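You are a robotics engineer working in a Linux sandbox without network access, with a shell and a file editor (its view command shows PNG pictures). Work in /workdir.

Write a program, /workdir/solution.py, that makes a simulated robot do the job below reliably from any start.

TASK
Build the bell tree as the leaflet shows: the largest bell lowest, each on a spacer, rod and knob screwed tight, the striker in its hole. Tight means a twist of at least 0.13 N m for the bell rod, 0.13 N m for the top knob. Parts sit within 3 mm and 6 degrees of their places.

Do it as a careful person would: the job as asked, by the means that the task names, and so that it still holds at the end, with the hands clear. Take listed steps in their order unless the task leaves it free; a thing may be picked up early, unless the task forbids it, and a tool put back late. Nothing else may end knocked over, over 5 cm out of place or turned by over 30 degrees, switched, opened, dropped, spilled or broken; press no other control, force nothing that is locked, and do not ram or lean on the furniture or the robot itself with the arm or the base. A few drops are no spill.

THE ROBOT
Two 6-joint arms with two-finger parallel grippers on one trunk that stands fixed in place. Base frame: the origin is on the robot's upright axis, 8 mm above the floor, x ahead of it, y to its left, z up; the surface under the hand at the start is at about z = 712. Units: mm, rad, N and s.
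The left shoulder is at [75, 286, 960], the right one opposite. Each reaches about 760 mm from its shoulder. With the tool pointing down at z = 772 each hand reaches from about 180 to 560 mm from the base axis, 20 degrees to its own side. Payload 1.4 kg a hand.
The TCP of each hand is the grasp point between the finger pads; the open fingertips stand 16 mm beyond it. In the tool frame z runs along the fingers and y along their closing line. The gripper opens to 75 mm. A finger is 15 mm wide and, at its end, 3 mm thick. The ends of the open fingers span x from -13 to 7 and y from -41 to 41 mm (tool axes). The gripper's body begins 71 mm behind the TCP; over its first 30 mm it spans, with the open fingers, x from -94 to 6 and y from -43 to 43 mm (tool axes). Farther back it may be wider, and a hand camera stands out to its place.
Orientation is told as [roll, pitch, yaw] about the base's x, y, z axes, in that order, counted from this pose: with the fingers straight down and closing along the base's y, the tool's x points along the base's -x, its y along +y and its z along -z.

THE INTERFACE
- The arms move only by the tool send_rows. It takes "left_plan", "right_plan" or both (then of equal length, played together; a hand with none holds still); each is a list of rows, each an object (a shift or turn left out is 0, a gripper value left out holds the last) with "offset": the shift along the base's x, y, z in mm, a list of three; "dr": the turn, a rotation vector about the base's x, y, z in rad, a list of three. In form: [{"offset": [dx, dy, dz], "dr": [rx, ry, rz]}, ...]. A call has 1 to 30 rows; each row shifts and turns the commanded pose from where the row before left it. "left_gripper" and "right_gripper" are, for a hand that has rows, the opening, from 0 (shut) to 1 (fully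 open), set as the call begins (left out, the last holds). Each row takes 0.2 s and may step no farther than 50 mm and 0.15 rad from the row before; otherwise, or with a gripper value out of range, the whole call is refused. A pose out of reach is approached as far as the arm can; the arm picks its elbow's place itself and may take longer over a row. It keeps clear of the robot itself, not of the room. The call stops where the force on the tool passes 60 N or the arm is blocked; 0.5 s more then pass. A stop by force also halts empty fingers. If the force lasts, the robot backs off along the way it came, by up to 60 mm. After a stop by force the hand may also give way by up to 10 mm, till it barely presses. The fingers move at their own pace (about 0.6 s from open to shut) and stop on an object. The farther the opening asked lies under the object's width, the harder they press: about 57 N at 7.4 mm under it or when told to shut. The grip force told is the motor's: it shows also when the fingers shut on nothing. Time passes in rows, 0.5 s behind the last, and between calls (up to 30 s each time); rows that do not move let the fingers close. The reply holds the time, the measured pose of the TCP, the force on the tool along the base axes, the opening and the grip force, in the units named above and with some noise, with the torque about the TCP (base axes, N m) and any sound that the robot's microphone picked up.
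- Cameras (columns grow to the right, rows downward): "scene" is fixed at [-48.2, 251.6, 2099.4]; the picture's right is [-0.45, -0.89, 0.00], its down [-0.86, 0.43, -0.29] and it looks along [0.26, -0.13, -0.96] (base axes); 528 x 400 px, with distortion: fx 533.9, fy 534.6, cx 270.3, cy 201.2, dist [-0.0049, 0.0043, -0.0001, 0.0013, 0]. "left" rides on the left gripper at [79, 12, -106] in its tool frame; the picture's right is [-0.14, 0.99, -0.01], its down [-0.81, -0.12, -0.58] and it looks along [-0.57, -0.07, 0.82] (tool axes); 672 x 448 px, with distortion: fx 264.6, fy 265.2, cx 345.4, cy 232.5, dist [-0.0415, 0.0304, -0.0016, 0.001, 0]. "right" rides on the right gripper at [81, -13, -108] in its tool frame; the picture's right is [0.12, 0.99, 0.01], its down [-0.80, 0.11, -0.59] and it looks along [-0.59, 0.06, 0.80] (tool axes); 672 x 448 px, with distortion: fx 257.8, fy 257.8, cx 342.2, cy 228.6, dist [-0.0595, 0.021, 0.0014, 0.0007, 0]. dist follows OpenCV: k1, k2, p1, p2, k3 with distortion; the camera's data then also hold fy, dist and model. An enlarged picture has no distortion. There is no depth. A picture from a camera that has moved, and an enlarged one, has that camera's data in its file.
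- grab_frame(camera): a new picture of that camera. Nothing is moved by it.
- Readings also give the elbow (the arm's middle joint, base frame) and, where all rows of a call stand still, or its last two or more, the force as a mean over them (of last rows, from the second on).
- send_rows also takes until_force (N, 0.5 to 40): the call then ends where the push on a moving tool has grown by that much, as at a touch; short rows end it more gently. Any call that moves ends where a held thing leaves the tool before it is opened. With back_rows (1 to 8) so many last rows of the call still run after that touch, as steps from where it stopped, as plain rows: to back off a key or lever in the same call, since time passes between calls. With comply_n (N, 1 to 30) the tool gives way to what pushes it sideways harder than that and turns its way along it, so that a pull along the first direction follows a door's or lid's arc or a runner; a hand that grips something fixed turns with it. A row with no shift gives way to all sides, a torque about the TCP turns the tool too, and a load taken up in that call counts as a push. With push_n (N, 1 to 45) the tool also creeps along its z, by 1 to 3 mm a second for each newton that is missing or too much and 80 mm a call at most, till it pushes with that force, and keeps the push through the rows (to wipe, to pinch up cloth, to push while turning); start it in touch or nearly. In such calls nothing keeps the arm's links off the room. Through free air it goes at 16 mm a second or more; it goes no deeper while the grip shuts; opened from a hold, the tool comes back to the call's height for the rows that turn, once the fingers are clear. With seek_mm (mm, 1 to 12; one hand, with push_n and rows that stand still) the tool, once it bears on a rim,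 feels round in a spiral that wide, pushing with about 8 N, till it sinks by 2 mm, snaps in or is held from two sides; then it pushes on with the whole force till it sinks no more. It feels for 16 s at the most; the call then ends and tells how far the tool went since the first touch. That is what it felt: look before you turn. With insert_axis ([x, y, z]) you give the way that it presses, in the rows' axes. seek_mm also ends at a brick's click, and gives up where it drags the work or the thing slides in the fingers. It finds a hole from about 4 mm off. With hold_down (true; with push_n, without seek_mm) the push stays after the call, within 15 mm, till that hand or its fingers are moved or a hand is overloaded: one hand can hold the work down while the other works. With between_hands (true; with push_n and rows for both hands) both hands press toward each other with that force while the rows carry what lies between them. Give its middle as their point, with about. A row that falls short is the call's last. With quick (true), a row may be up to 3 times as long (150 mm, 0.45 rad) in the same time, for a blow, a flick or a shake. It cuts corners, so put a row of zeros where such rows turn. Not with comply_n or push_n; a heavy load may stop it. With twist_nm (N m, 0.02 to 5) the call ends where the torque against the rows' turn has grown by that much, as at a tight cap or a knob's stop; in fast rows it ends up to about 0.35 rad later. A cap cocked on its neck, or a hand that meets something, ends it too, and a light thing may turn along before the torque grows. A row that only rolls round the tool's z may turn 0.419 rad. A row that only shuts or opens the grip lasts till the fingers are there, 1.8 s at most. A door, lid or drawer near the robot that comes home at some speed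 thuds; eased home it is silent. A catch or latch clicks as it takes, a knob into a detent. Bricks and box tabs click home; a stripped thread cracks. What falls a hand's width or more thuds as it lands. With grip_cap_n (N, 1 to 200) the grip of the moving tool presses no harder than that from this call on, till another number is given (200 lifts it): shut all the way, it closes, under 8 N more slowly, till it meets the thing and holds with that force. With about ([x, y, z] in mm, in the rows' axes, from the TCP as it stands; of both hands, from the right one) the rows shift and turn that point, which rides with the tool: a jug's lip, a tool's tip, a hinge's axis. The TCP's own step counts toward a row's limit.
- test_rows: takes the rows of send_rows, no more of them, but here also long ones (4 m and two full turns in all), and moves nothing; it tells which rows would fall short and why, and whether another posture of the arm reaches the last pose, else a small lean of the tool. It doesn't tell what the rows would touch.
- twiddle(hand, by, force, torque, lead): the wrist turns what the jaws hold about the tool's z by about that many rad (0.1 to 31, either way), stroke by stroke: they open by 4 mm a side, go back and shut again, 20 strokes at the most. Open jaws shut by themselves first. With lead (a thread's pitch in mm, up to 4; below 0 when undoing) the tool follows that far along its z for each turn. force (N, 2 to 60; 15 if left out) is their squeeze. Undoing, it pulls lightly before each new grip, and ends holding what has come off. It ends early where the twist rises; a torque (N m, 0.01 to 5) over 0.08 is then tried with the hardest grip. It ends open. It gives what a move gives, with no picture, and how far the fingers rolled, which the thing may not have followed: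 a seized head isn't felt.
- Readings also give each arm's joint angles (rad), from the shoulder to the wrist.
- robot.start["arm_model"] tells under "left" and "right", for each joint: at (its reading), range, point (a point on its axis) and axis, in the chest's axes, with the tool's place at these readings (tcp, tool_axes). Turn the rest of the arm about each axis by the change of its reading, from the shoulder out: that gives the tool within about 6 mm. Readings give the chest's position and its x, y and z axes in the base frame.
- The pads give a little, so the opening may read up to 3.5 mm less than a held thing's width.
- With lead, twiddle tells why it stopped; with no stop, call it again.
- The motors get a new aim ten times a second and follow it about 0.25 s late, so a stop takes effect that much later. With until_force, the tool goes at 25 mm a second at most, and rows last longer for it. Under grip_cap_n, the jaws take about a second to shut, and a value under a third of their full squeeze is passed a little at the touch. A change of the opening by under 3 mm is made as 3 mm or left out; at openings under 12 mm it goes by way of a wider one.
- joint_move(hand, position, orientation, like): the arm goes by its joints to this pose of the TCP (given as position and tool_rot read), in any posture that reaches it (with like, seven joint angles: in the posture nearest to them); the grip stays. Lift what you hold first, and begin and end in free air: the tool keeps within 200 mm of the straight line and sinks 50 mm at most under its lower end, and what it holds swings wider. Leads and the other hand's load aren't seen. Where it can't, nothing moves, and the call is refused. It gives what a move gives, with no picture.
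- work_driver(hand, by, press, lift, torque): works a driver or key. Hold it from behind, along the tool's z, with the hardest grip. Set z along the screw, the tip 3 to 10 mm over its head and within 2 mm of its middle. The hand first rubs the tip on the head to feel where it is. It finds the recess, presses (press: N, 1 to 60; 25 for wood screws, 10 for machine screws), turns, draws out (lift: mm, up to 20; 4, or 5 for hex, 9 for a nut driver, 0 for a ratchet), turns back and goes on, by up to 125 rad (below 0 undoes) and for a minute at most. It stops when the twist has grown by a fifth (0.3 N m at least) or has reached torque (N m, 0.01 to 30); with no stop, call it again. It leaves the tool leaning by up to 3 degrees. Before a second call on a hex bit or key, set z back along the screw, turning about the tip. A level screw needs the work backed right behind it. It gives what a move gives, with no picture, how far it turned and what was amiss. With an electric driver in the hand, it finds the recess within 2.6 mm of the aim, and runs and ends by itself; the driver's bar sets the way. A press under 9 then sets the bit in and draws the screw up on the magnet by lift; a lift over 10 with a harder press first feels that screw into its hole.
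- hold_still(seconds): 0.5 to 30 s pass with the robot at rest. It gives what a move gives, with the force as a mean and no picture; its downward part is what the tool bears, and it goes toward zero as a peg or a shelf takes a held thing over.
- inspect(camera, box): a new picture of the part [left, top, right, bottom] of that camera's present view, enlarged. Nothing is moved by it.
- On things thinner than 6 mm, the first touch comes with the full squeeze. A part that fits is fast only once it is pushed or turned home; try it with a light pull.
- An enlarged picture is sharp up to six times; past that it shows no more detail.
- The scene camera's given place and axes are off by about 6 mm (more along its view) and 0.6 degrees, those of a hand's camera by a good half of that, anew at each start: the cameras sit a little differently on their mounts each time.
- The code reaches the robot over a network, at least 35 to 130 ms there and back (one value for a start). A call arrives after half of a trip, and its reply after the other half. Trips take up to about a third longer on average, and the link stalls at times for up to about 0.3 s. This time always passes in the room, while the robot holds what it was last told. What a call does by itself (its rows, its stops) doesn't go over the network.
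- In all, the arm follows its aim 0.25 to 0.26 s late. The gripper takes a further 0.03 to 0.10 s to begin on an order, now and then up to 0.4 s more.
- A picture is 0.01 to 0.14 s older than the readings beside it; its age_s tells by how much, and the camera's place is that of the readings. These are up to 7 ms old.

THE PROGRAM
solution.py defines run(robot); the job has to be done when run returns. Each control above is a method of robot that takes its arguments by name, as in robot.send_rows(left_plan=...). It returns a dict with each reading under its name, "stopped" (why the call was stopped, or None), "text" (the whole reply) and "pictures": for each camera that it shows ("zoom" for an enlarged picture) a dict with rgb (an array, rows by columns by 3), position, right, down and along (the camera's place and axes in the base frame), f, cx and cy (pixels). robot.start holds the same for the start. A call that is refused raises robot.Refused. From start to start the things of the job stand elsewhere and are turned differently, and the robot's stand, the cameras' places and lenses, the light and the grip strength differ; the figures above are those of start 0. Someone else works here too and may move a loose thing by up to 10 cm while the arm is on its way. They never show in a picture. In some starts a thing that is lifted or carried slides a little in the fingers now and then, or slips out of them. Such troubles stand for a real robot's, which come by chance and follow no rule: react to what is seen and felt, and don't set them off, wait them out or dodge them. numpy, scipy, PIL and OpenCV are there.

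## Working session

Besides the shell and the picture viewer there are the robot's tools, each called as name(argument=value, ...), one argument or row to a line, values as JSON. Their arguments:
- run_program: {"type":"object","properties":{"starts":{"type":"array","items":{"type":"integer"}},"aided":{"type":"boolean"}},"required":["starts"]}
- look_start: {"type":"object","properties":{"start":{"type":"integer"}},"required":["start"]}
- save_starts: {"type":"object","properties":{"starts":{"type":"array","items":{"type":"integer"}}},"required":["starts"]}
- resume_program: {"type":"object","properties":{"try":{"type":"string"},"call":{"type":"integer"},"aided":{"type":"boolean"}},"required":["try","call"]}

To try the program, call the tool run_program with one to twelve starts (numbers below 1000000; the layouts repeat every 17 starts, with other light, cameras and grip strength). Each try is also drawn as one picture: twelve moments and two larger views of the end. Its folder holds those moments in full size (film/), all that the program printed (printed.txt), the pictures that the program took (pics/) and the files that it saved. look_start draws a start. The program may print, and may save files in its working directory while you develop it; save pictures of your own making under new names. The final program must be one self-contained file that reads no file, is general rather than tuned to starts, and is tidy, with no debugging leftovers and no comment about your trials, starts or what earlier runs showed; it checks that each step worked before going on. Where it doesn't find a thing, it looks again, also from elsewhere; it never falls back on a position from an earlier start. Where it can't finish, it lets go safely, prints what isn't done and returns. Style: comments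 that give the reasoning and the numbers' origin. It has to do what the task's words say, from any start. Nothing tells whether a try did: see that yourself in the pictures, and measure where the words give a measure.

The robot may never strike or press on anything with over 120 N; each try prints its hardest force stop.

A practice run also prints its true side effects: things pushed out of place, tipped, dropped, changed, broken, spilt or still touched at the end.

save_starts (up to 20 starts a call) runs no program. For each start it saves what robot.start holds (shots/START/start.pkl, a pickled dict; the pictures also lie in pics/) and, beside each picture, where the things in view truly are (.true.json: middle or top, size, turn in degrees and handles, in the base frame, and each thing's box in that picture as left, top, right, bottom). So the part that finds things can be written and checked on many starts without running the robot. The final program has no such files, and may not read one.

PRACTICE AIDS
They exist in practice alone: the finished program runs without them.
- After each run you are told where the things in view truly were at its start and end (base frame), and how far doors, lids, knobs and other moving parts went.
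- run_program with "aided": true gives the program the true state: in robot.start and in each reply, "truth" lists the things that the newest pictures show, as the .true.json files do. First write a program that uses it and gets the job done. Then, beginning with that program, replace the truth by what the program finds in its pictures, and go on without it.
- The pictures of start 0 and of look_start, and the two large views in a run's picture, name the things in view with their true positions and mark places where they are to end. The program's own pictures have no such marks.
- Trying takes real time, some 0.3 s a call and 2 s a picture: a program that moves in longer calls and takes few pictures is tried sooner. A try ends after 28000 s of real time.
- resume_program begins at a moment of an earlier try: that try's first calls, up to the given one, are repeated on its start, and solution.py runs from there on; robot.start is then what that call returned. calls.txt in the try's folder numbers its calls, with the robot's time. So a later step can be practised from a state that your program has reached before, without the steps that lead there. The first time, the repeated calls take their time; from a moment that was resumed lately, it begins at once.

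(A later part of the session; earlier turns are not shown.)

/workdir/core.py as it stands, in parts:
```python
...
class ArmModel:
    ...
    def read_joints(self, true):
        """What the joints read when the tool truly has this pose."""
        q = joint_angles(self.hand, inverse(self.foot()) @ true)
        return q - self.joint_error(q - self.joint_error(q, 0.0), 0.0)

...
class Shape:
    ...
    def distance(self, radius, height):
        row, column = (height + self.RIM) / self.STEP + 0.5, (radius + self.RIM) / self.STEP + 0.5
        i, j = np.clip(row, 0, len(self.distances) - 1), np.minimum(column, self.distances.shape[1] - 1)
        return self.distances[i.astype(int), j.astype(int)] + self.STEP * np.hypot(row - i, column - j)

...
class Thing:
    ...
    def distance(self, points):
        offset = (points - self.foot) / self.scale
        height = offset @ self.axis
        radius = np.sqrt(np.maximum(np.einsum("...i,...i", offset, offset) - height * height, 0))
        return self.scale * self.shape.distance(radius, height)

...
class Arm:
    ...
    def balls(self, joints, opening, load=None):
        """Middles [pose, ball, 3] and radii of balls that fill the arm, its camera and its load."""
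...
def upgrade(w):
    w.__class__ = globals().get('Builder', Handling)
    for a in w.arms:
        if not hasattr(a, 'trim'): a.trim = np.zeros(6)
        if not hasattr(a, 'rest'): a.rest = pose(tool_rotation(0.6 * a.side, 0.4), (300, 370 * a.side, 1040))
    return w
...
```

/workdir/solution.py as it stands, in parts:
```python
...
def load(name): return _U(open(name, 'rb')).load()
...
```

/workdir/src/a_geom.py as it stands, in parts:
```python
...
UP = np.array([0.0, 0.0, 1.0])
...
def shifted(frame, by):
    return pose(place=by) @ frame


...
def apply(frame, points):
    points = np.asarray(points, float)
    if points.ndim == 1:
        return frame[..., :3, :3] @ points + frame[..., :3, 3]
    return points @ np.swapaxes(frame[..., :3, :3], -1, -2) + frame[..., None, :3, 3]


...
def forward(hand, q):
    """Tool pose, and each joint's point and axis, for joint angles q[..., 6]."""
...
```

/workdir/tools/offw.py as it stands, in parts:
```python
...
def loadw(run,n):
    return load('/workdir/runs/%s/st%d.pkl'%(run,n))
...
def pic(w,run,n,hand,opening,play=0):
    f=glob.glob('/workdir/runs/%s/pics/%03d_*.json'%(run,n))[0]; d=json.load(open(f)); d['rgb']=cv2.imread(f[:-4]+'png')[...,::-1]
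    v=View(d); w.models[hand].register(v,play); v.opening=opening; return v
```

```bash
cd /workdir && cat src/h_hands.py src/i_build.py
```

```text
# ------------------------------------------------------ gripping and carrying

PAD = np.array([0.0, 0.0, 8.0])     # the middle of the pads' flat ends, which is put on a part's axis
FINGERTIP_CORNERS = box_corners((FINGER_FRONT, FINGER_SECTIONS[0][1]), [0], [FINGER_SECTIONS[0][0]])
YAWS = np.radians(np.arange(-180, 180, 7.5))
TILTS = np.radians(np.arange(0, 101, 5))
SIDE_ON = np.radians(62)            # tilted this far, a rod through the pads passes by the gripper's body
APPROACH = 50.0
GRIP = 30.0                         # N; firm, and the pads slip on a nut at about 0.4 N m


def grasp_pose(thing, rotation):
    """Tool poses, turned like this, with the pads on a thing's sides and the fingertips just off the ground."""
    side_on = angle(rotation[..., 2], -thing.axis) > SIDE_ON
    level = {ROD: np.where(side_on, 75, thing.height - 35), STRIKER: 100 * thing.scale}.get(thing.shape, 10)
    tool = pose(rotation, thing.foot + np.multiply.outer(level, thing.axis) - rotation @ PAD)
    # Only the lower 9 mm of a bell are upright, so there the fingers have to go right down.
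    spare = 1.5 if thing.shape in BELLS or thing.lying else 4.0
    low = (apply(tool, FINGERTIP_CORNERS) @ thing.upward).min(-1) - thing.lowest(thing.upward)
    return shifted(tool, np.multiply.outer(np.maximum(spare - low, 0), thing.upward))


def carry_pose(load, goal, rotation):
    """Tool poses, turned as nearly as can be like this, that bring a held thing to its goal."""
    now = rotation @ load.axis
    rotation = turn(unit(np.cross(now, goal.axis)) * angle(now, goal.axis)[..., None]) @ rotation
    return pose(rotation, goal.foot - rotation @ load.foot)


def ease(joints, room):
    """How good a posture is: up to 1 for room in the joints, less with the wrist far from straight."""
    return np.minimum(room / 0.2, 1) - 0.15 * np.abs(joints[..., 4:]).sum(-1) - 99 * (room < 0.06)


class Handling(Workshop):
    """Takes parts and brings them somewhere."""

    def plan_carry(self, arm, load, goals):
        """The best tool rotation with which to take a held thing through these goals, and its merit."""
        rotations = turn(YAWS[:, None] * goals[0].axis) @ turn_onto(load.axis, goals[0].axis)
        joints, room = arm.reachable(np.array([carry_pose(load, goal, rotations) for goal in goals]))
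        merit = ease(joints, room).min(0)
        ignore = [thing for thing in self.room.things if norm((thing.foot - goals[-1].foot)[:2]) < 10]
        for k in np.argsort(-merit)[:np.count_nonzero(merit > -9)]:
            if arm.elbow_room(joints[:, k], load.width + 10, ignore).min() > 3:
                return rotations[k], merit[k]
        return None, -99

    def plan_grasp(self, thing, goals, best_tilt):
        """The arm, tool rotation and opening that serve best both to take a thing and to bring it to its goals."""
        best, best_merit = None, -9
        turned_round = Thing(thing.shape, thing.top, -thing.axis, thing.scale)
        ways = [thing, turned_round] if thing.shape is SPACER and thing.lying else [thing]
        for (far, arm), way, tilt in itertools.product(enumerate(self.arms_by_nearness(thing.foot)), ways, TILTS):
            level = unit(np.cross(UP, way.axis) + [0, 1e-6, 0])
            rotations = np.column_stack([np.cross(level, way.axis), level, way.axis]) @ tool_rotation(YAWS, tilt)
            tools = grasp_pose(way, rotations[np.abs(rotations[..., 1] @ way.upward) < 0.01])
            joints, room = arm.reachable(np.array([shifted(tools, up * way.upward) for up in (5, 25, APPROACH)]))
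            merit = ease(joints, room).min(0) - 0.6 * far - 1.5 * abs(tilt - best_tilt)
            if merit.max() + 4 < best_merit:
                continue
            merit += self.plan_carry(arm, way.carried(inverse(tools[merit.argmax()])), goals)[1]
            for spare, price in ((12, 0), (7, 0.8)):
                some = np.nonzero(merit + 3 - price > best_merit)[0]
                if len(some):
                    opening = thing.width + spare
                    gap = arm.elbow_room(joints[:, some].reshape(-1, 6), opening, [thing]).reshape(3, -1).min(0)
                    total = merit[some] - price + 0.6 * np.minimum(gap, 5) - 99 * (gap < 1)
                    if total.max() > best_merit:
                        best, best_merit = (arm, way, tools[some[total.argmax()], :3, :3], opening), total.max()
        return best

    def look_at(self, arm, thing):
        """Correct a thing's pose by one enlarged picture, from where the hand is."""
        pivot = np.clip((apply(arm.tool, PAD) - thing.foot) @ thing.axis, 10, thing.height - 9)
        view = arm.zoom([thing.at(max(pivot - 80, 0)), thing.at(pivot + 10)], thing.radius + 8)
        return self.locate(thing, [view], 9, 0.004 if thing.shape is ROD and not thing.lying else 0.02, pivot)

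    def pick(self, thing, goals, best_tilt):
        """Take a thing up, looking at it again at each stage of the way down; gives the arm that holds it."""
        plan = self.plan_grasp(thing, goals, best_tilt)
        if plan is None:
            raise Trouble(f"no hand can get at the {thing.shape.name}")
        arm, way, rotation, opening = plan
        thing.foot, thing.axis = way.foot, way.axis
        heights = [3 * APPROACH] * (thing.shape is ROD and not thing.lying) + [APPROACH, 0]
        print(arm.hand, 'tilt %.0f' % np.degrees(angle(rotation[:, 2], -thing.axis)), show(thing))
        for height in heights:
            tool = shifted(grasp_pose(thing, rotation), height * thing.upward)
            if height == heights[0]:
                self.use(arm).travel(tool, opening)
            else:
                arm.line(shifted(tool, 24 * thing.upward))
                arm.settle(shifted(tool, 24 * thing.upward), (opening - thing.width) / 4, 8, PAD)
                arm.line(tool, 6)
            if not self.look_at(arm, thing):
                arm.line(shifted(tool, (heights[0] - height) * thing.upward))
                self.room.things.remove(thing)
                raise Trouble(f"the {thing.shape.name} is no longer where it was")
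        tool = grasp_pose(thing, rotation)
        arm.settle(tool, 2, 1.2 if thing.shape in BELLS or thing.lying else 2.2, PAD)
        print(' at', show(thing), 'miss', (arm.tool - tool)[:3, 3], end='')
        arm.set_opening(0, grip_cap_n=GRIP)
        print(' open %.1f' % (arm.opening - thing.width))
        self.room.things.remove(thing)
        if not -3.5 < arm.opening - thing.width < 1.5:
            closed = arm.opening
            self.let_go(arm, APPROACH, opening)
            raise Trouble(f"the fingers closed to {closed:.1f} mm on the {thing.shape.name}, which is {thing.width:.1f} wide")
        load = thing.carried(inverse(arm.tool))
        arm.load = Thing(load.shape, load.foot * [1, 0, 1], load.axis * [1, 0, 1], load.scale)     # the pads centre it
        arm.line(shifted(tool, APPROACH * thing.upward), 10)
        arm.trim = joint_angles(arm.hand, arm.aim) - arm.joints
        return arm

    def let_go(self, arm, rise, opening=None):
        """Open the fingers a little and draw them up off the thing."""
        arm.load, arm.trim = None, np.zeros(6)
        arm.send(arm.aims_for(np.array([arm.joints] * 3)), opening or arm.opening + 13)
        arm.line(shifted(arm.tool, rise * UP), 12)

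    def side_view(self, arm, points, other_eye, slopes, distances):
        """A pose from which a hand's camera sees these points from its own side, across the other one's view."""
        def across(toward):
            level = unit(toward * [1, 1, 0])
            return (np.abs(level @ unit((other_eye - points[0]) * [1, 1, 0])) < 0.6) & (arm.side * level[..., 1] > 0.3)

        return arm.viewpoint(points, slopes, distances, across)

    def sight_gap(self, arm, camera, target, mouth):
        """The way from a target's top to the held thing's mouth as one camera sees it, with its covariance."""
        held, own = arm.load.carried(arm.tool), camera is arm
        view = camera.zoom([target.top - 15 * UP, held.at(22)], max(held.radius, 12) + 6)
        held = arm.load.carried(arm.tool)
        held = self.fit(held, [view], 8, 0.03 if own else 0.01, mouth)
        if own and held.match > GOOD_MATCH:
            arm.load = held.carried(inverse(view.tool))
        seat = self.fit(target, [view], 8, 0.004, target.height, [held])
        print('  ', view.hand[0], '%.2f %.2f' % (held.match, seat.match), held.at(mouth) - seat.top, '%.1f' % np.degrees(angle(held.axis, UP)), end='')
        if min(held.match, seat.match) < GOOD_MATCH:
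            return None
        depth = 0.012 * (seat.top - view.place)     # told by size alone, so to about a percent
        return held.at(mouth) - seat.top, held.doubt + seat.doubt + np.outer(depth, depth) + 0.15 ** 2 * np.eye(3)

    def hold_at(self, arm, point, mouth):
        """The tool pose, turned as now, that holds the load upright with its mouth at a point."""
        return carry_pose(arm.load, arm.load.upright(point - mouth * UP), arm.tool[:3, :3])

    def align(self, arm, target, mouth, within):
        """Bring the held thing's mouth (a height on its axis) just over a target's top, and give that top's place
        as this arm reckons. Each camera shows both at once, so what is left of the arms' errors drops out."""
        top = target.top
        for _ in range(5):
            gaps = [gap for gap in [self.sight_gap(arm, camera, target, mouth) for camera in (arm, arm.other)] if gap]
            now = apply(arm.tool, arm.load.at(mouth))
            gaps.append((now - top, 1.5 ** 2 * np.eye(3)))
            top = now - np.linalg.solve(sum(inverse(doubt) for _, doubt in gaps), sum(inverse(doubt) @ gap for gap, doubt in gaps))
            print(' >', now - top, top - target.top)
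            if norm((now - top)[:2]) < within and (now - top)[2] < 9:
                break
            tool = self.hold_at(arm, top + 5.5 * UP, mouth)
            arm.line(tool, 7)
            arm.settle(tool, 0.7 * within, 2.5, arm.load.at(mouth))
        return top

    def insert(self, arm, target, mouth, depth, within=0.9):
        """Lower the held thing onto or into a target, till its mouth is this deep; gives the target's top."""
        for attempt in range(4):
            top = self.align(arm, target, mouth, within)
            tool = self.hold_at(arm, top - (depth + 4) * UP, mouth)
            arm.line(tool, 3)
            # If it rests on the rim: press lightly, and push it round in growing circles till it slips in.
            for sway in (0.5, 1.2, 2.0, None):
                print('   in', apply(arm.tool, arm.load.at(mouth)) - top)
                if apply(arm.tool, arm.load.at(mouth))[2] < top[2] - depth:
                    return top
                if sway:
                    self.wiggle(arm, self.hold_at(arm, top - 2 * UP, mouth), arm.load.at(mouth), sway)
            arm.line(self.hold_at(arm, top + (mouth + 14) * UP, mouth), 6)
        raise Trouble(f"the {arm.load.shape.name} does not go onto the {target.shape.name}")

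    def wiggle(self, arm, tool, point, sway):
        share = np.r_[np.linspace(0.4, 1, 14), 0, 0]
        around = 0.9 * np.arange(len(share))
        forces = np.column_stack([sway * share * np.cos(around), sway * share * np.sin(around), np.full(len(share), -1.5)])
        joints = arm.model.read_joints(tool)
        arm.send(arm.aims_for(joints + arm.lead(joints, point, forces)))

    def fetch(self, thing, first, last, best_tilt):
        """Pick a thing and hold it upright with its foot at `first`, in a posture that also reaches `last`."""
        goals = [thing.upright(first + 25 * UP), thing.upright(last)]
        arm = self.pick(thing, goals, best_tilt)
        rotation, _ = self.plan_carry(arm, arm.load, goals)
        if rotation is None:
            raise Trouble(f"the {thing.shape.name} cannot be brought to its place as it lies in the fingers")
        arm.travel(carry_pose(arm.load, goals[0], rotation))
        arm.line(carry_pose(arm.load, thing.upright(first), rotation), 10)
        return arm


# ---------------------------------------------------------- building the tree

PITCH = 1.25            # of both threads (M8)
TIGHT = 0.25            # N m as read: the 0.13 asked for, and up to 0.1 of the joints' friction on top
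BELL_MOUTH = 14.5       # a bell's bore begins this high above its rim; there it rests on its spacer
NUT_START = 1.8         # a nut that is on its thread sinks 3.5 mm before any turn; half of that tells that it is on
FINGER_DEPTH = 66.0     # from the pads to the gripper's body


class Builder(Handling):
    """The steps of the leaflet."""

    def __init__(self, robot):
        super().__init__(robot)
        self.tree = []      # the parts mounted so far, the rod first

    def take_posts(self):
        """From now on a resting hand has the whole tree in view."""
        points = self.stud.foot + np.outer([0, 230], UP)
        for arm in self.arms:
            self.park(self.use(arm))
            posts = (self.side_view(arm, points, ARM_FOOT[arm.other.hand], (1.0, 1.4), (far - 60, far))
                     for far in range(560, 380, -20))
            arm.rest = next((post for post in posts if post is not None), arm.rest)

    def loose(self, shape):
        things = [thing for thing in self.room.things if thing.shape is shape and thing not in self.tree]
        if not things:
            raise Trouble(f"no {shape.name} has been found")
        return things

    def mounted(self, thing):
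        self.tree.append(thing)
        self.room.things.append(thing)

    def free_turn(self, arm, tool, centre, opening):
        """Angles about an upright through `centre`, and whether the hand is free to turn to each."""
        angles = np.linspace(-1.3, 1.3, 53)
        joints, room = arm.reachable(np.array([turned(tool, a * UP, centre) for a in angles]))
        return angles, (room > 0.1) & (arm.elbow_room(joints, opening, self.tree + [self.stud]) > 2.5)

    def stroke(self, arm, tool, centre, start, end, opening, **options):
        """Set the fingers, then turn about an upright through `centre`. Gives the twist against a clockwise turn."""
        angles = np.r_[[start] * 3, np.linspace(start, end, int(abs(end - start) / 0.138) + 2)[1:], end]
        arm.send(arm.aims_for(arm.model.read_joints(np.array([turned(tool, a * UP, centre) for a in angles]))), opening, **options)
        return (arm.moment + np.cross(arm.tool[:3, 3] - centre, arm.force) / 1000)[2]

    def run_down(self, arm, travel, twist, grip):
        """Screw the held nut down by so many mm, stroke by stroke, or till the twist is reached; gives the last twist.
        The wrist cannot point straight down out here, so the tilted hand swings round the thread's axis."""
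        centre, opening = apply(arm.tool, arm.load.foot), arm.load.width + 13
        tool = self.hold_at(arm, centre - UP, 0)
        angles, free = self.free_turn(arm, tool, centre, opening)
        low, high = angles[(angles < 0) & ~free].max(initial=-1.3) + 0.05, angles[(angles > 0) & ~free].min(initial=1.3) - 0.05
        if high - low < 0.3:
            raise Trouble("the hand has no room to turn")
        arm.trim, start, pad = np.zeros(6), 0.0, apply(arm.tool, PAD)
        print('range', low, high)
        while True:
            felt = self.stroke(arm, tool, centre, start, low, 0, grip_cap_n=grip)
            advance = self.scale * PITCH * (start - low) / (2 * np.pi)
            travel -= advance
            print('  %.2f' % felt, '%.1f' % norm(arm.force[:2]), end='')
            if felt > twist or travel < 0:
                return felt
            tool, start = shifted(tool, -advance * UP), high
            self.stroke(arm, tool, centre, low, high, opening)

    def tighten_rod(self, arm):
        """The pads slip on the thin rod at about the twist asked for, so its foot is gripped for the last bit."""
        rod, opening = self.tree[0], 2 * self.tree[0].radius + 12
        rotation = tool_rotation(np.arctan2(*(rod.foot - ARM_FOOT[arm.hand])[1::-1]), SIDE_ON - 0.035)
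        tool = pose(rotation, rod.at(20) - rotation @ PAD)
        angles, free = self.free_turn(arm, tool, rod.foot, opening)
        free = ndimage.binary_erosion(free, iterations=4)
        if not free.any():
            return 0.0
        tool = turned(tool, (min(angles[free], key=abs) + 0.15) * UP, rod.foot)
        self.reach_round(arm, shifted(tool, APPROACH * UP), opening)
        arm.line(tool, 8)
        seen = self.fit(rod, [arm.zoom([rod.foot, rod.at(40)], 20)], 8, 0.004)
        tool = shifted(tool, seen.foot - rod.foot)
        arm.settle(tool, 1.2, 1.5, PAD)
        for grip in [30] * 2 + [45] * 10:
            felt = self.stroke(arm, tool, seen.foot, 0, -0.3, 0, grip_cap_n=grip)
            print('foot %.2f' % felt, show(seen), arm.opening)
            if felt > TIGHT:
                break
            self.stroke(arm, tool, seen.foot, -0.3, 0, opening)
        self.let_go(arm, APPROACH)
        self.back_off(arm)
        return felt

    def reach_round(self, arm, tool, opening):
        """Bring the fingers round the standing rod from the side."""
        self.use(arm).travel(shifted(tool, -40 * unit(tool[:3, 2] * [1, 1, 0])), opening)
        arm.line(tool)

    def back_off(self, arm):
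        arm.line(shifted(arm.tool, -40 * unit(arm.tool[:3, 2] * [1, 1, 0])))

    def mount_rod(self):
        arm = self.fetch(self.loose(ROD)[0], self.stud.top + 12 * UP, self.stud.foot, SIDE_ON + 0.05)
        self.insert(arm, self.stud, 0, NUT_START)
        self.run_down(arm, self.stud.height - 2.5, 0.14, 200)
        self.mounted(arm.load.upright(self.stud.foot))
        self.let_go(arm, 0)
        self.back_off(arm)
        self.tighten_rod(arm)

    def confirm(self, thing, arm):
        """Whether a picture shows a part at its place; if the first doesn't, it is looked at from elsewhere."""
        for attempt in range(3):
            views = [arm.zoom(thing.at(10), 35)] if attempt == 0 else self.close_ups([(thing.at(10), 20)], 2, (0.9, 1.35))[0]
            seen = self.fit(thing, views, 6, 0.03)
            print('   seated %.2f' % seen.match, seen.foot - thing.foot, '%.1f' % np.degrees(angle(seen.axis, UP)))
            if seen.match > GOOD_MATCH:
                return True
        return False

    def thread_on(self, shape):
        rod, below = self.tree[0], self.tree[-1]
        mouth = self.scale * BELL_MOUTH * (shape in BELLS)
        seat = (rod.at(self.scale * 22) if below is rod else below.top) - mouth * UP
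        deepest = max(seat, rod.top - 100 * UP, key=lambda point: point[2])
        # The more the hand is tilted, the farther the rod's tip can pass between the fingers.
        best_tilt = np.interp((rod.top - seat)[2], (80, 130), (0.5, 0.85))
        thing = min(self.loose(shape), key=lambda thing: thing.foot[0])
        arm = self.fetch(thing, rod.top + 16 * UP, deepest, best_tilt)
        top = self.insert(arm, rod, mouth, 6)
        tilt = angle(arm.load.axis, -UP)
        room = np.inf if tilt > SIDE_ON else FINGER_DEPTH / np.cos(tilt) - 8
        lowest = top[2] - room - (PAD - arm.load.foot) @ arm.load.axis
        end = np.r_[top[:2], max(lowest, seat[2] + top[2] - rod.top[2])]
        arm.line(self.hold_at(arm, end, 0), 10)
        print('   release', apply(arm.tool, arm.load.foot) - end, 'fall %.0f' % (end - seat)[2], arm.force)
        self.let_go(arm, top[2] + 20 - end[2])
        thing = thing.upright(seat)
        if not self.confirm(thing, arm.other):
            raise Trouble(f"the {shape.name} is not seen at its place on the rod")
        self.mounted(thing)

    def mount_knob(self):
        rod, seat = self.tree[0], self.tree[-1].top
        arm = self.fetch(self.loose(KNOB)[0], rod.top + 16 * UP, seat, 0.55)
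        self.insert(arm, rod, 0, NUT_START)
        felt = self.run_down(arm, (rod.top - seat)[2] + 2, TIGHT, GRIP)
        knob = arm.load.upright(seat)
        self.let_go(arm, 45)
        self.confirm(knob, arm.other)
        self.mounted(knob)

    def seat_striker(self):
        striker = self.loose(STRIKER)[0]
        print(self.locate(striker, self.close_ups([(striker.middle, 55)], 2, (0.7, 1.2))[0], 10, 0.08, 70), show(striker))
        arm = self.fetch(striker, self.hole.top + 16 * UP, self.hole.top - 20 * UP, 0.5)
        post = self.side_view(arm.other, self.hole.top + np.outer([0, 25], UP), arm.outlook().place, (0.6, 1.15), (280, 420))
        if post is not None:
            arm.other.travel(post)
        top = self.insert(arm, self.hole, 0, 5, 0.6)
        arm.line(self.hold_at(arm, top - 24 * UP, 0), 5)
        print('   bottom', apply(arm.tool, arm.load.foot) - top, arm.force)
        self.mounted(arm.load.carried(arm.tool))
        self.let_go(arm, 70)

    def recover(self):
        self.survey_again(self.tree + [self.stud])

    def steps(self):
        rings = [shape for bell in BELLS for shape in (SPACER, bell)]
        return [self.mount_rod] + [functools.partial(self.thread_on, shape) for shape in rings] + [self.mount_knob, self.seat_striker]

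    def attempt(self, step):
        for tries_left in range(4, -1, -1):
            try:
                return step()
            except Trouble as trouble:
                if not tries_left:
                    raise
                print(f"Trying again: {trouble}.")
                self.recover()
```

```bash
cd /workdir && cat dev/common.py dev/e6.py tools/build.sh tools/off.py tools/offw.py; ls runs | tail -8; ls runs/025_start13 | head -30
```

```text
import pickle, time, copy
np.set_printoptions(precision=2, suppress=True, linewidth=200)
def _getstate(self): return {k: v for k, v in self.__dict__.items() if k not in ('tones', 'robot', 'reply')}
View.__getstate__ = Arm.__getstate__ = _getstate
_CL = [View, Arm, ArmModel, Slab, Room, Thing, Workshop] + ([globals()[n] for n in ('Handling','Builder') if n in globals()])
def _shapes(): return {v.name: v for v in list(globals().values()) + BELLS if isinstance(v, Shape)}
class _P(pickle.Pickler):
    def persistent_id(self, o):
        if isinstance(o, Shape): return 's' + o.name
        if isinstance(o, type) and o in _CL: return 'c' + o.__name__
class _U(pickle.Unpickler):
    def persistent_load(self, i): return _shapes()[i[1:]] if i[0] == 's' else globals()[i[1:]]
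def dump(o, name):
    with open(name, 'wb') as f: _P(f).dump(o)
def load(name): return _U(open(name, 'rb')).load()
class Counting:
    """counts calls so that a state dump can be matched with a resume point"""
    def __init__(s, robot, n=0): s.r, s.n, s.start, s.Refused, s.t0 = robot, n, robot.start, robot.Refused, time.time()
    def __getattr__(s, name):
        def f(**k):
            s.n += 1; r = getattr(s.r, name)(**k)
            x = [l for l in r['text'].split('\n') if not l.startswith(('left_', 'right_', 'chest', 'time_s', 'truth', 'hardest', 'stops so', 'right joints', 'left joints'))]
            if x and name not in ('inspect', 'grab_frame'): print('   #%d' % s.n, ' | '.join(x)[:260])
            if 'truth' in r: s.truth = r['truth']
            return r
        return f
def keep(w):
    n = w.arms[0].robot.n; dump(w, 'st%d.pkl' % n); print('== state', n, 't %.0f' % (time.time() - w.arms[0].robot.t0))
def restore(robot, run, n):
    w = load('/workdir/runs/%s/st%d.pkl' % (run, n)); robot = Counting(robot, n)
    for a in w.arms: a.robot = robot
    return w, robot
def show(t, z=0): return '%s %.2f %s %.1f' % (t.shape.name[:6], t.match, (t.foot - UP * z).round(1).tolist(), np.degrees(angle(t.axis, UP)))
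def upgrade(w):
    w.__class__ = globals().get('Builder', Handling)
    for a in w.arms:
        if not hasattr(a, 'trim'): a.trim = np.zeros(6)
        if not hasattr(a, 'rest'): a.rest = pose(tool_rotation(0.6 * a.side, 0.4), (300, 370 * a.side, 1040))
    return w
def find(w, shape): return [t for t in w.room.things if t.shape is shape]
def draw(v,*ths,others=(),gamma=.7):
    im=np.ascontiguousarray((255*(v.rgb/255.)**gamma).astype('u1')[...,::-1])
    for t in ths:
        for u in v.project(t.edges(v,[o for o in others if o is not t])[0]): cv2.circle(im,tuple(np.int32(np.round(u*8))),8,(255,0,255),-1,cv2.LINE_AA,3)
    return im
_k=[0]
_bf=best_fit
def best_fit(thing, views, reach, lean, pivot, others=()):
    f=_bf(thing, views, reach, lean, pivot, others)
    if _k[0] >= 0:
        _k[0]+=1; im=draw(views[0],f,others=others); cv2.putText(im,'%s %.2f'%(f.shape.name,f.match),(5,40),0,.7,(0,255,255),2); cv2.imwrite('fit%03d.jpg'%_k[0],im)
    return f
def run(robot):
    w,robot=restore(robot,'024_start13',218); upgrade(w)
    for k,s in enumerate(w.steps()):
        if k<1: continue
        w.attempt(s)
        if k in (4,12,14,15): keep(w)
    for a in w.arms: w.park(a)
#!/bin/bash
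cd /workdir; cat src/*.py dev/common.py > core.py
if [ "$1" = final ]; then cat src/*.py > solution.py; elif [ -n "$1" ]; then cat core.py "$@" > solution.py; fi; python3 -m py_compile solution.py core.py
import sys,pickle,glob,time,os; sys.path[:0]=['/workdir','/workdir/tools']
os.system('/workdir/tools/build.sh')
from core import *
import core; core._k[0]=-1
from stats import things
from mont import mont
np.set_printoptions(precision=2,suppress=True,linewidth=200)
from off import *
def loadw(run,n):
    return load('/workdir/runs/%s/st%d.pkl'%(run,n))
import json
def pic(w,run,n,hand,opening,play=0):
    f=glob.glob('/workdir/runs/%s/pics/%03d_*.json'%(run,n))[0]; d=json.load(open(f)); d['rgb']=cv2.imread(f[:-4]+'png')[...,::-1]
    v=View(d); w.models[hand].register(v,play); v.opening=opening; return v
018_start13
019_start13
020_start13
021_start13
022_start13
023_start13
024_start13
025_start13
calls.txt
film
film.png
fit001.jpg
fit002.jpg
fit003.jpg
fit004.jpg
fit005.jpg
fit006.jpg
fit007.jpg
fit008.jpg
fit009.jpg
fit010.jpg
fit011.jpg
fit012.jpg
fit013.jpg
fit014.jpg
fit015.jpg
fit016.jpg
fit017.jpg
fit018.jpg
fit019.jpg
fit020.jpg
fit021.jpg
fit022.jpg
fit023.jpg
fit024.jpg
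fit025.jpg
fit026.jpg
fit027.jpg
```

```bash
cd /workdir && cat runs/025_start13/printed.txt | cut -c1-260 | tail -70; cat src/c_calib.py | head -90
```

```text
right tilt 50 spacer 0.81 [282.4, -349.4, 741.1] 0.5
 at spacer 0.74 [282.4, -347.6, 737.0] 3.2 miss [-1.52  0.01 -1.53] open -1.1
   r 0.82 0.65 [-2.37 -2.44 20.93] 2.0   l 0.71 0.75 [ 0.44  1.11 20.7 ] 2.2 > [ 1.12  0.36 20.05] [-3.02 -1.71 -0.66]
   r 0.80 0.57 [-3.84 -2.38  5.8 ] 0.1   l 0.71 0.76 [-1.02  1.74 -0.05] 0.4 > [-0.48  1.46  3.18] [-3.08 -2.94  1.37]
   r 0.80 0.58 [-4.26 -2.35  7.15] 0.3   l 0.72 0.73 [-0.87  1.21  0.93] 0.0 > [-0.86  1.42  4.64] [-2.74 -3.71  1.09]
   r 0.80 0.60 [-4.17 -3.61  7.14] 0.3   l 0.72 0.74 [-0.41  0.01  6.56] 0.1 > [-0.16 -0.28  6.27] [-3.   -3.22 -0.53]
   in [ 0.25 -0.1  -6.79]
   release [1.07 0.15 2.35] fall 63 [-0.1  0.7 -0.1]
   seated 0.64 [-1.91 -1.18 -1.54] 2.8
left tilt 45 red be 0.92 [455.4, 254.4, 741.1] 0.5
Trying again: the red bell is no longer where it was.
left tilt 50 red be 0.93 [370.9, 246.7, 740.3] 0.6
 at red be 0.74 [369.3, 247.5, 738.1] 0.2 miss [ 1.18 -1.28  0.39] open -0.4
   l 0.69 0.65 [ 4.06  3.23 32.29] 0.4   r 0.80 0.60 [ 1.5   2.87 33.68] 0.9 > [ 2.98  4.27 32.86] [-1.42 -1.01 -2.73]
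   l 0.81 0.81 [-0.02  0.75  2.45] 0.1   r 0.81 0.86 [-1.5  -1.28  7.14] 0.7 > [0.35 0.43 4.76] [-1.36 -1.21 -2.32]
   in [ 0.37 -0.44 -4.05]
   in [-1.09  0.68 -7.13]
   release [-0.11  0.01  3.77] fall 59 [-1.2  2.  -1.7]
   seated 0.80 [-0.26  1.4   2.36] 1.0
right tilt 50 spacer 0.86 [313.7, -101.2, 741.6] 0.9
 at spacer 0.73 [311.3, -101.3, 737.4] 3.1 miss [-0.25 -0.36 -1.31] open -0.4
   r 0.70 0.67 [-0.56 -1.43 21.62] 3.9   l 0.72 0.75 [ 0.43  0.96 21.56] 3.7 > [ 1.31  0.12 20.99] [-1.53 -0.86 -0.98]
   r 0.66 0.64 [-1.22 -1.3   6.83] 0.7   l 0.72 0.75 [-0.15  1.16  6.68] 0.4 > [0.75 0.35 6.19] [-2.13 -0.54 -0.72]
   in [-0.08  0.52 -8.8 ]
   release [0.56 0.49 2.49] fall 48 [0.6 0.1 0.7]
   seated 0.66 [-1.57 -0.29 -2.66] 0.7
right tilt 50 orange 0.84 [282.4, -28.2, 740.1] 0.4
 at orange 0.64 [281.9, -28.0, 736.9] 0.4 miss [-0.04 -0.57 -0.75] open -2.1
   #383 right hand out of reach, approached as far as the arm can: row 3 (row 3: the arm would meet the robot's body; short by 5.0 mm and 0.0 rad)
Trying again: the right arm stopped: right hand out of reach, approached as far as the arm can: row 3 (row 3: the arm would meet the robot's body; short by 5.0 mm and 0.0 rad).
   #437 right hand out of reach, approached as far as the arm can: row 1 (row 1: joint 4 at its end (1 is at the shoulder); short by 16.0 mm and 0.07 rad)
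Trying again: no orange bell has been found.
   #496 right hand out of reach, approached as far as the arm can: row 1 (row 1: joint 4 at its end (1 is at the shoulder); short by 9.0 mm and 0.035 rad)
Trying again: no orange bell has been found.
Trying again: no orange bell has been found.
Traceback (most recent call last):
  File "solution.py", line 1870, in run
    w.attempt(s)
    ~~~~~~~~~^^^
  File "solution.py", line 1806, in attempt
    return step()
  File "solution.py", line 1758, in thread_on
    thing = min(self.loose(shape), key=lambda thing: thing.foot[0])
                ~~~~~~~~~~^^^^^^^
  File "solution.py", line 1659, in loose
    raise Trouble(f"no {shape.name} has been found")
<run_path>.Trouble: no orange bell has been found


# ---------------------------------------------------------- self-calibration
# The readings come from the motors. The links stand off them by an offset in each joint, by a sag under the
# hand's weight and by the play of the swing joint, and the camera sits a little off its told place. All that is
# found anew at each start, from the fingertips in the hand's own camera and from pictures of the table.

FINGER_END = np.array([6.3, 1.6, 14.8])     # middle of the last 1.5 mm of a finger as its camera sees it; y from the pad
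HAND_WEIGHT_AT = np.array([-38.0, 0.0, -120.0])
SWING_PLAY = 0.0025
# Expected size of: 6 offsets, 4 sags (at a lever of 300 mm), the play, 3 turns of the camera on its bracket,
# 2 tilts and 3 shifts of the arm's foot.
ERROR_MEAN = np.r_[np.radians([0, 0, 0, 0, 0, 0, -0.35, -0.05, -1.0, -1.8, -0.12, 0, 0, 0, 0, 0]), 0, 0, 0]
ERROR_SPREAD = np.r_[np.radians([2, 1, 1, 4, 3, 4, 0.2, 0.25, 0.6, 1.5, 0.04, 0.25, 0.25, 0.25, 1.2, 1.2]), 3, 3, 3]
JOINT_SCATTER = np.radians([0.05, 0.04, 0.05, 0.06, 0.08, 0.08])


class ArmModel:
    """Turns poses as they are read into true ones, and back."""

    def __init__(self, hand, start):
        told = start["arm_model"][hand]
        tool = pose(Rotation.from_matrix(np.transpose(told["tool_axes"])).as_matrix(),
                    np.add(told["tcp"], ARM_FOOT[hand] * UP))
        self.hand = hand
        self.told_mount = inverse(tool) @ View(start["pictures"][hand]).frame
        self.mount_shift = np.zeros(3)
        self.errors = ERROR_MEAN.copy()

    def mount(self, errors=None):
        """The camera in tool axes. It turns about the fingertips, since those were measured directly."""
        errors = self.errors if errors is None else errors
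        return turned(shifted(self.told_mount, self.mount_shift), errors[11:14], FINGER_END * [1, 0, 1])

    def joint_error(self, q, play, errors=None):
        errors = self.errors if errors is None else errors
        tool, points, axes = forward(self.hand, q)
        lever = np.cross(axes, apply(tool, HAND_WEIGHT_AT)[..., None, :] - points)[..., 2] / 300
        slack = np.multiply.outer(play, np.eye(6)[0]) + np.tanh(lever / 0.02) * [0, 0, 0, 1, 1, 1]
        return errors[:6] + lever * np.r_[0, errors[6:10], errors[9]] + slack * errors[10]

    def foot(self, errors=None):
        errors = self.errors if errors is None else errors
        return turned(pose(place=errors[16:]), np.r_[errors[14:16], 0], ARM_FOOT[self.hand])

    def true_pose(self, q, play=0.0, errors=None):
        """Where the tool is when the joints read q. play is -1 or 1 after a swing one way or the other."""
        return self.foot(errors) @ forward(self.hand, q + self.joint_error(q, play, errors))[0]

    def read_joints(self, true):
        """What the joints read when the tool truly has this pose."""
        q = joint_angles(self.hand, inverse(self.foot()) @ true)
        return q - self.joint_error(q - self.joint_error(q, 0.0), 0.0)

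    def register(self, view, play):
        """Give a new picture the true poses of its camera and tool."""
        view.hand, view.play = self.hand, play
        view.joints = joint_angles(self.hand, view.frame @ inverse(self.told_mount))
        self.correct(view)

    def correct(self, view, scatter=0.0):
        view.tool = self.true_pose(view.joints + scatter, view.play)
        view.frame = view.tool @ self.mount()

    def fit_mount(self, sightings):
        """Shift the camera so that its lines of sight meet the fingertips; gives the worst miss."""
        tips, sights = map(np.array, zip(*sightings))
        rays = unit(sights @ self.told_mount[:3, :3].T)
        place = nearest_to_lines(tips, rays)[0]
        self.mount_shift = place - self.told_mount[:3, 3]
        return norm(np.cross(tips - place, rays)).max()


def finger_end(side, opening):
    return FINGER_END * [1, side, 1] + [0, side * opening / 2, 0]


def find_finger_end(view, side):
    """Line of sight to a fingertip: the black finger rises from the picture's lower edge against a light ground."""
    expected = apply(view.tool, finger_end(side, view.opening))
    pixel, scale = view.project(expected), view.pixels_per_mm(expected)
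    across = unit(view.project(expected + view.tool[:3, 1]) - pixel)
    offsets = np.stack(np.meshgrid(*map(np.arange, view.size)), -1) - pixel
    sideways, outward = offsets @ across / scale, offsets @ [across[1], -across[0]] / scale
    window = (np.abs(sideways) < 10) & (np.abs(outward + 2) < 13)
    grey = cv2.GaussianBlur(view.rgb.astype(np.float32).mean(2), (0, 0), 0.8)
    black, ground = np.percentile(grey[window], [1, 60])
    labels, count = ndimage.label(ndimage.binary_opening(window & (grey < 0.8 * black + 0.2 * ground), iterations=3))
    if count == 0 or black > 0.6 * ground:
        return None
```

View /workdir/runs/025_start13/film.png

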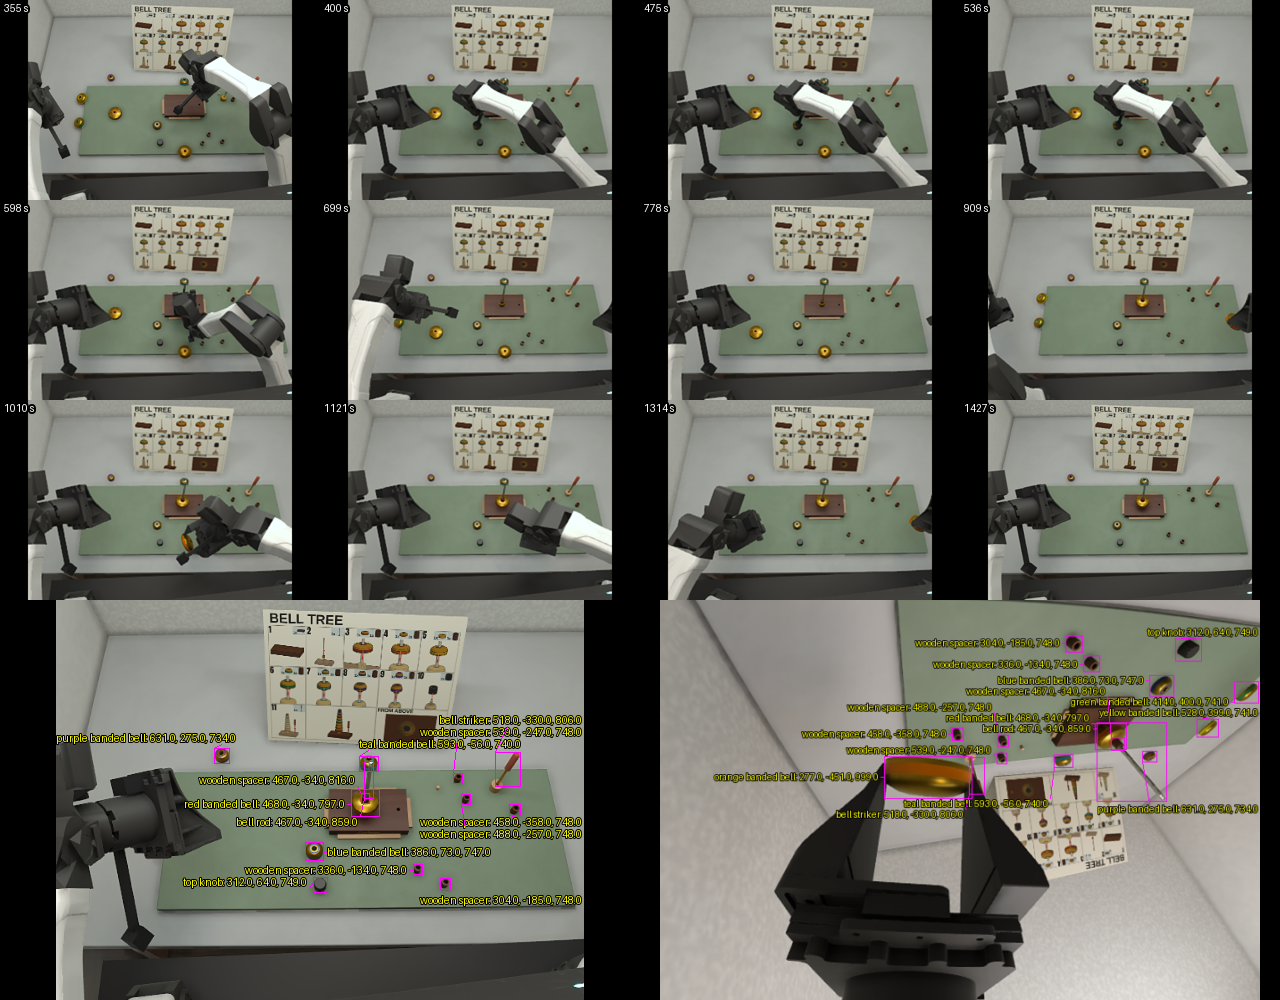

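```bash
cd /workdir && sed -n '376,385p' runs/025_start13/calls.txt | cut -c1-400; ls runs/025_start13/pics | sed -n '1,200p' | grep -E '^3(7|8)'; ls runs/025_start13/*.pkl; grep -rn "robot's body" runs/*/printed.txt | cut -c1-200 | head -20
```

```text
376 884.1 s send_rows
377 884.1 s inspect
378 885.5 s send_rows
379 887.2 s send_rows
380 887.3 s inspect
381 888.4 s send_rows
382 890.4 s send_rows
383 891.5 s send_rows
384 898.1 s send_rows
385 899.4 s send_rows
370_right.json
370_right.png
373_zoom.json
373_zoom.png
375_zoom.json
375_zoom.png
377_zoom.json
377_zoom.png
380_zoom.json
380_zoom.png
386_zoom.json
386_zoom.png
387_zoom.json
387_zoom.png
runs/008_start13/printed.txt:1:right hand would fall short: row 2, 3, 4 (row 2: the arm would meet the robot's body; short by 42.0 mm and 0.0 rad; no clear posture reaches the last pose from here) ['s
runs/025_start13/printed.txt:29:   #383 right hand out of reach, approached as far as the arm can: row 3 (row 3: the arm would meet the robot's body; short by 5.0 mm and 0.0 rad)
runs/025_start13/printed.txt:30:Trying again: the right arm stopped: right hand out of reach, approached as far as the arm can: row 3 (row 3: the arm would meet the robot's body; short by 5.0 mm and 0ls: cannot access 'runs/025_start13/*.pkl': No such file or directory
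```

```bash
cd /workdir && cat > tools/t_h.py <<'E'
from offw import *
w=loadw('024_start13',218); upgrade(w)
v=pic(w,'025_start13',380,'right',60)
a=w.arms[1]
print(v.tool, np.degrees(v.joints))
for up in (0,10,20,25,30,40,50):
    t=shifted(v.tool,up*UP); q=a.model.read_joints(t)
    m,r=a.balls(q[None],52); g=w.room.beam.distance(m[0])-r; k=g.argmin()
    # as read
    tr=forward('right',q)[0]; loc=(m[0]-t[:3,3])@t[:3,:3]; m2=apply(tr,loc); g2=w.room.beam.distance(m2)-r;k2=g2.argmin()
    print(up,g[k],loc[k],r[k],m[0,k],'| read',g2[k2],loc[k2],m2[k2])
E
cd tools && python3 t_h.py; cat ../runs/008_start13/printed.txt | cut -c1-400 | head -30; ls ../runs/008_start13
```

```text
[[ -0.72   0.16   0.68 351.66]
 [  0.26   0.96   0.06 243.19]
 [ -0.64   0.22  -0.74 734.18]
 [  0.     0.     0.     1.  ]] [67.44 90.55 13.76 56.6  37.15 79.24]
0 20.19715355085883 [ -82.99 -250.49 -306.04] 45.0 [165.45 -37.05 957.97] | read 22.545806163959554 [ -83.53 -210.63 -292.7 ] [171.11   4.1  959.63]
10 28.7044773156357 [ -81.99 -250.83 -305.02] 45.0 [165.37 -37.06 966.51] | read 31.229455630419565 [ -82.7  -210.91 -291.85] [171.16   3.95 968.41]
20 29.449549439121043 [ -76.12 -252.88 -298.17] 45.0 [165.44 -37.11 967.25] | read 32.05694711161573 [ -76.12 -252.88 -298.17] [152.68 -33.97 970.06]
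25 31.993592460763594 [ -74.54 -253.48 -296.39] 45.0 [165.41 -37.18 969.8 ] | read 34.604222235669454 [ -74.54 -253.48 -296.39] [152.61 -34.22 972.6 ]
30 34.53519414463044 [ -72.97 -254.11 -294.62] 45.0 [165.38 -37.27 972.35] | read 37.144319113553934 [ -72.97 -254.11 -294.62] [152.51 -34.53 975.14]
40 32.433357516514484 [  88.02   -6.5  -113.02] 20.0 [210.88 253.66 799.33] | read 35.25950012921941 [  88.02   -6.5  -113.02] [214.23 252.36 801.39]
50 30.694974886288477 [  88.08   -7.18 -113.17] 20.0 [210.62 253.01 809.26] | read 33.82503667772671 [  88.08   -7.18 -113.17] [213.82 250.96 811.25]
right hand would fall short: row 2, 3, 4 (row 2: the arm would meet the robot's body; short by 42.0 mm and 0.0 rad; no clear posture reaches the last pose from here) ['stopped', 'text', 'right hand would fall short', 'pictures']
calls.txt
film
film.png
log.pkl
pics
printed.txt
solution.py
```

```bash
cd /workdir && cat > tools/t_h.py <<'E'
from offw import *
w=loadw('024_start13',218); upgrade(w)
for f in sorted(glob.glob('/workdir/runs/025_start13/pics/*_zoom.json')):
    d=json.load(open(f))
    if d['position'][2]<830 and d['position'][0]<260: print(f[-14:],d['position']); last=int(f.split('/')[-1][:3])
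v=pic(w,'025_start13',last,'right',60)
a=w.arms[1]
print(v.tool, np.degrees(v.joints))
for up in (0,10,20,25,30,40,50):
    t=shifted(v.tool,up*UP); q=a.model.read_joints(t)
    m,r=a.balls(q[None],52); g=w.room.beam.distance(m[0])-r; k=g.argmin()
    # as read
    tr=forward('right',q)[0]; loc=(m[0]-t[:3,3])@t[:3,:3]; m2=apply(tr,loc); g2=w.room.beam.distance(m2)-r;k2=g2.argmin()
    print(up,g[k],loc[k],r[k],m[0,k],'| read',g2[k2],loc[k2],m2[k2])
E
cd tools && python3 t_h.py; sed -n '/^def run/,$p' ../runs/008_start13/solution.py
```

```text
/264_zoom.json [216.0, -228.3, 811.9]
/267_zoom.json [218.7, -228.9, 761.2]
/377_zoom.json [228.7, 257.8, 811.0]
/380_zoom.json [227.6, 258.6, 759.4]
/403_zoom.json [201.2, -198.0, 816.7]
/406_zoom.json [199.9, -196.6, 764.1]
/428_zoom.json [191.3, -146.4, 808.9]
/431_zoom.json [189.8, -146.2, 759.1]
[[ -0.39  -0.79   0.48 278.51]
 [ -0.5    0.62   0.6  -33.43]
 [ -0.77  -0.    -0.64 756.32]
 [  0.     0.     0.     1.  ]] [ 49.79  28.67 155.76 -51.51  -0.79   3.93]
0 9.660984390338683 [ -44.01    2.07 -240.27] 45.0 [ 180.05 -155.12  943.85] | read 8.82912142806881 [ -44.01    2.07 -240.27] [ 180.37 -156.01  942.83]
10 19.06044008273787 [ -44.01    2.11 -240.27] 45.0 [ 180.02 -155.09  953.85] | read 17.568559861891487 [ -46.    0. -188.] [ 207.12 -126.9   918.47]
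20 25.26501553775431 [ -46.    0. -188.] 36.0 [ 207.29 -123.81  931.94] | read 18.686140809792725 [  87.96   -5.66 -112.79] [ 180.29 -151.81  779.06]
25 23.487866763001165 [  87.96   -5.66 -112.79] 20.0 [ 194.77 -149.44  785.88] | read 14.587966752793065 [  87.96   -5.66 -112.79] [ 180.32 -151.89  784.01]
30 20.681801157035693 [  87.96   -5.66 -112.79] 20.0 [ 194.77 -149.44  790.88] | read 10.744136734864664 [  87.96   -5.66 -112.79] [ 180.36 -151.96  788.96]
40 16.505308790634345 [  87.96   -5.66 -112.79] 20.0 [ 194.77 -149.44  800.88] | read 4.295711338757787 [  87.96   -5.66 -112.79] [ 180.44 -152.11  798.86]
50 14.78887741863656 [  87.96   -5.66 -112.79] 20.0 [ 194.77 -149.44  810.88] | read 0.7746477733504271 [  87.96   -5.66 -112.79] [ 180.52 -152.25  808.76]
def run(robot):
    b=Bot(robot)
    b.go('left',[330,130,1000]); b.go('right',[330,-250,1060])
    b.go('right',[350,-200,1130],tool(1.45,-.9))
    def shot():
        b.go('left',hold=4); f=b.pic('right'); p,R=b.pose('left'); u=proj(f,p+R@[-10,0,-90])[0]; w=130
        b.pic('right',[u[0]-w,u[1]-w*2/3,u[0]+w,u[1]+w*2/3])
    shot()
    b.go('left',R=tool(-1.57)); shot()
    b.go('left',grip=.2,hold=4); shot()
    b.go('left',[300,200,1000],R=tool(1.5)); shot()
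    b.go('left',grip=1,hold=4); shot()
    b.go('left',[330,130,1060],R=tool(-1.5,0));b.go('left',[330,50,1060],R=tool(-1.5,-1.5)); shot()
    b.go('left',[330,130,1060],R=tool(-1.5,0));b.go('left',[300,400,1000],R=tool())
    b.go('right',[300,-150,980],tool(2.2,-.3)); b.pic('right')
    b.go('right',[290,-50,850],tool(2.2,-.5)); b.pic('right')
    b.go('right',[300,0,830],tool(2.7,-.4)); b.pic('right')
    r=robot.test_rows(right_plan=[{'offset':[-50,0,0]}]*4); print(r['text'],list(r))
    b.save()
```

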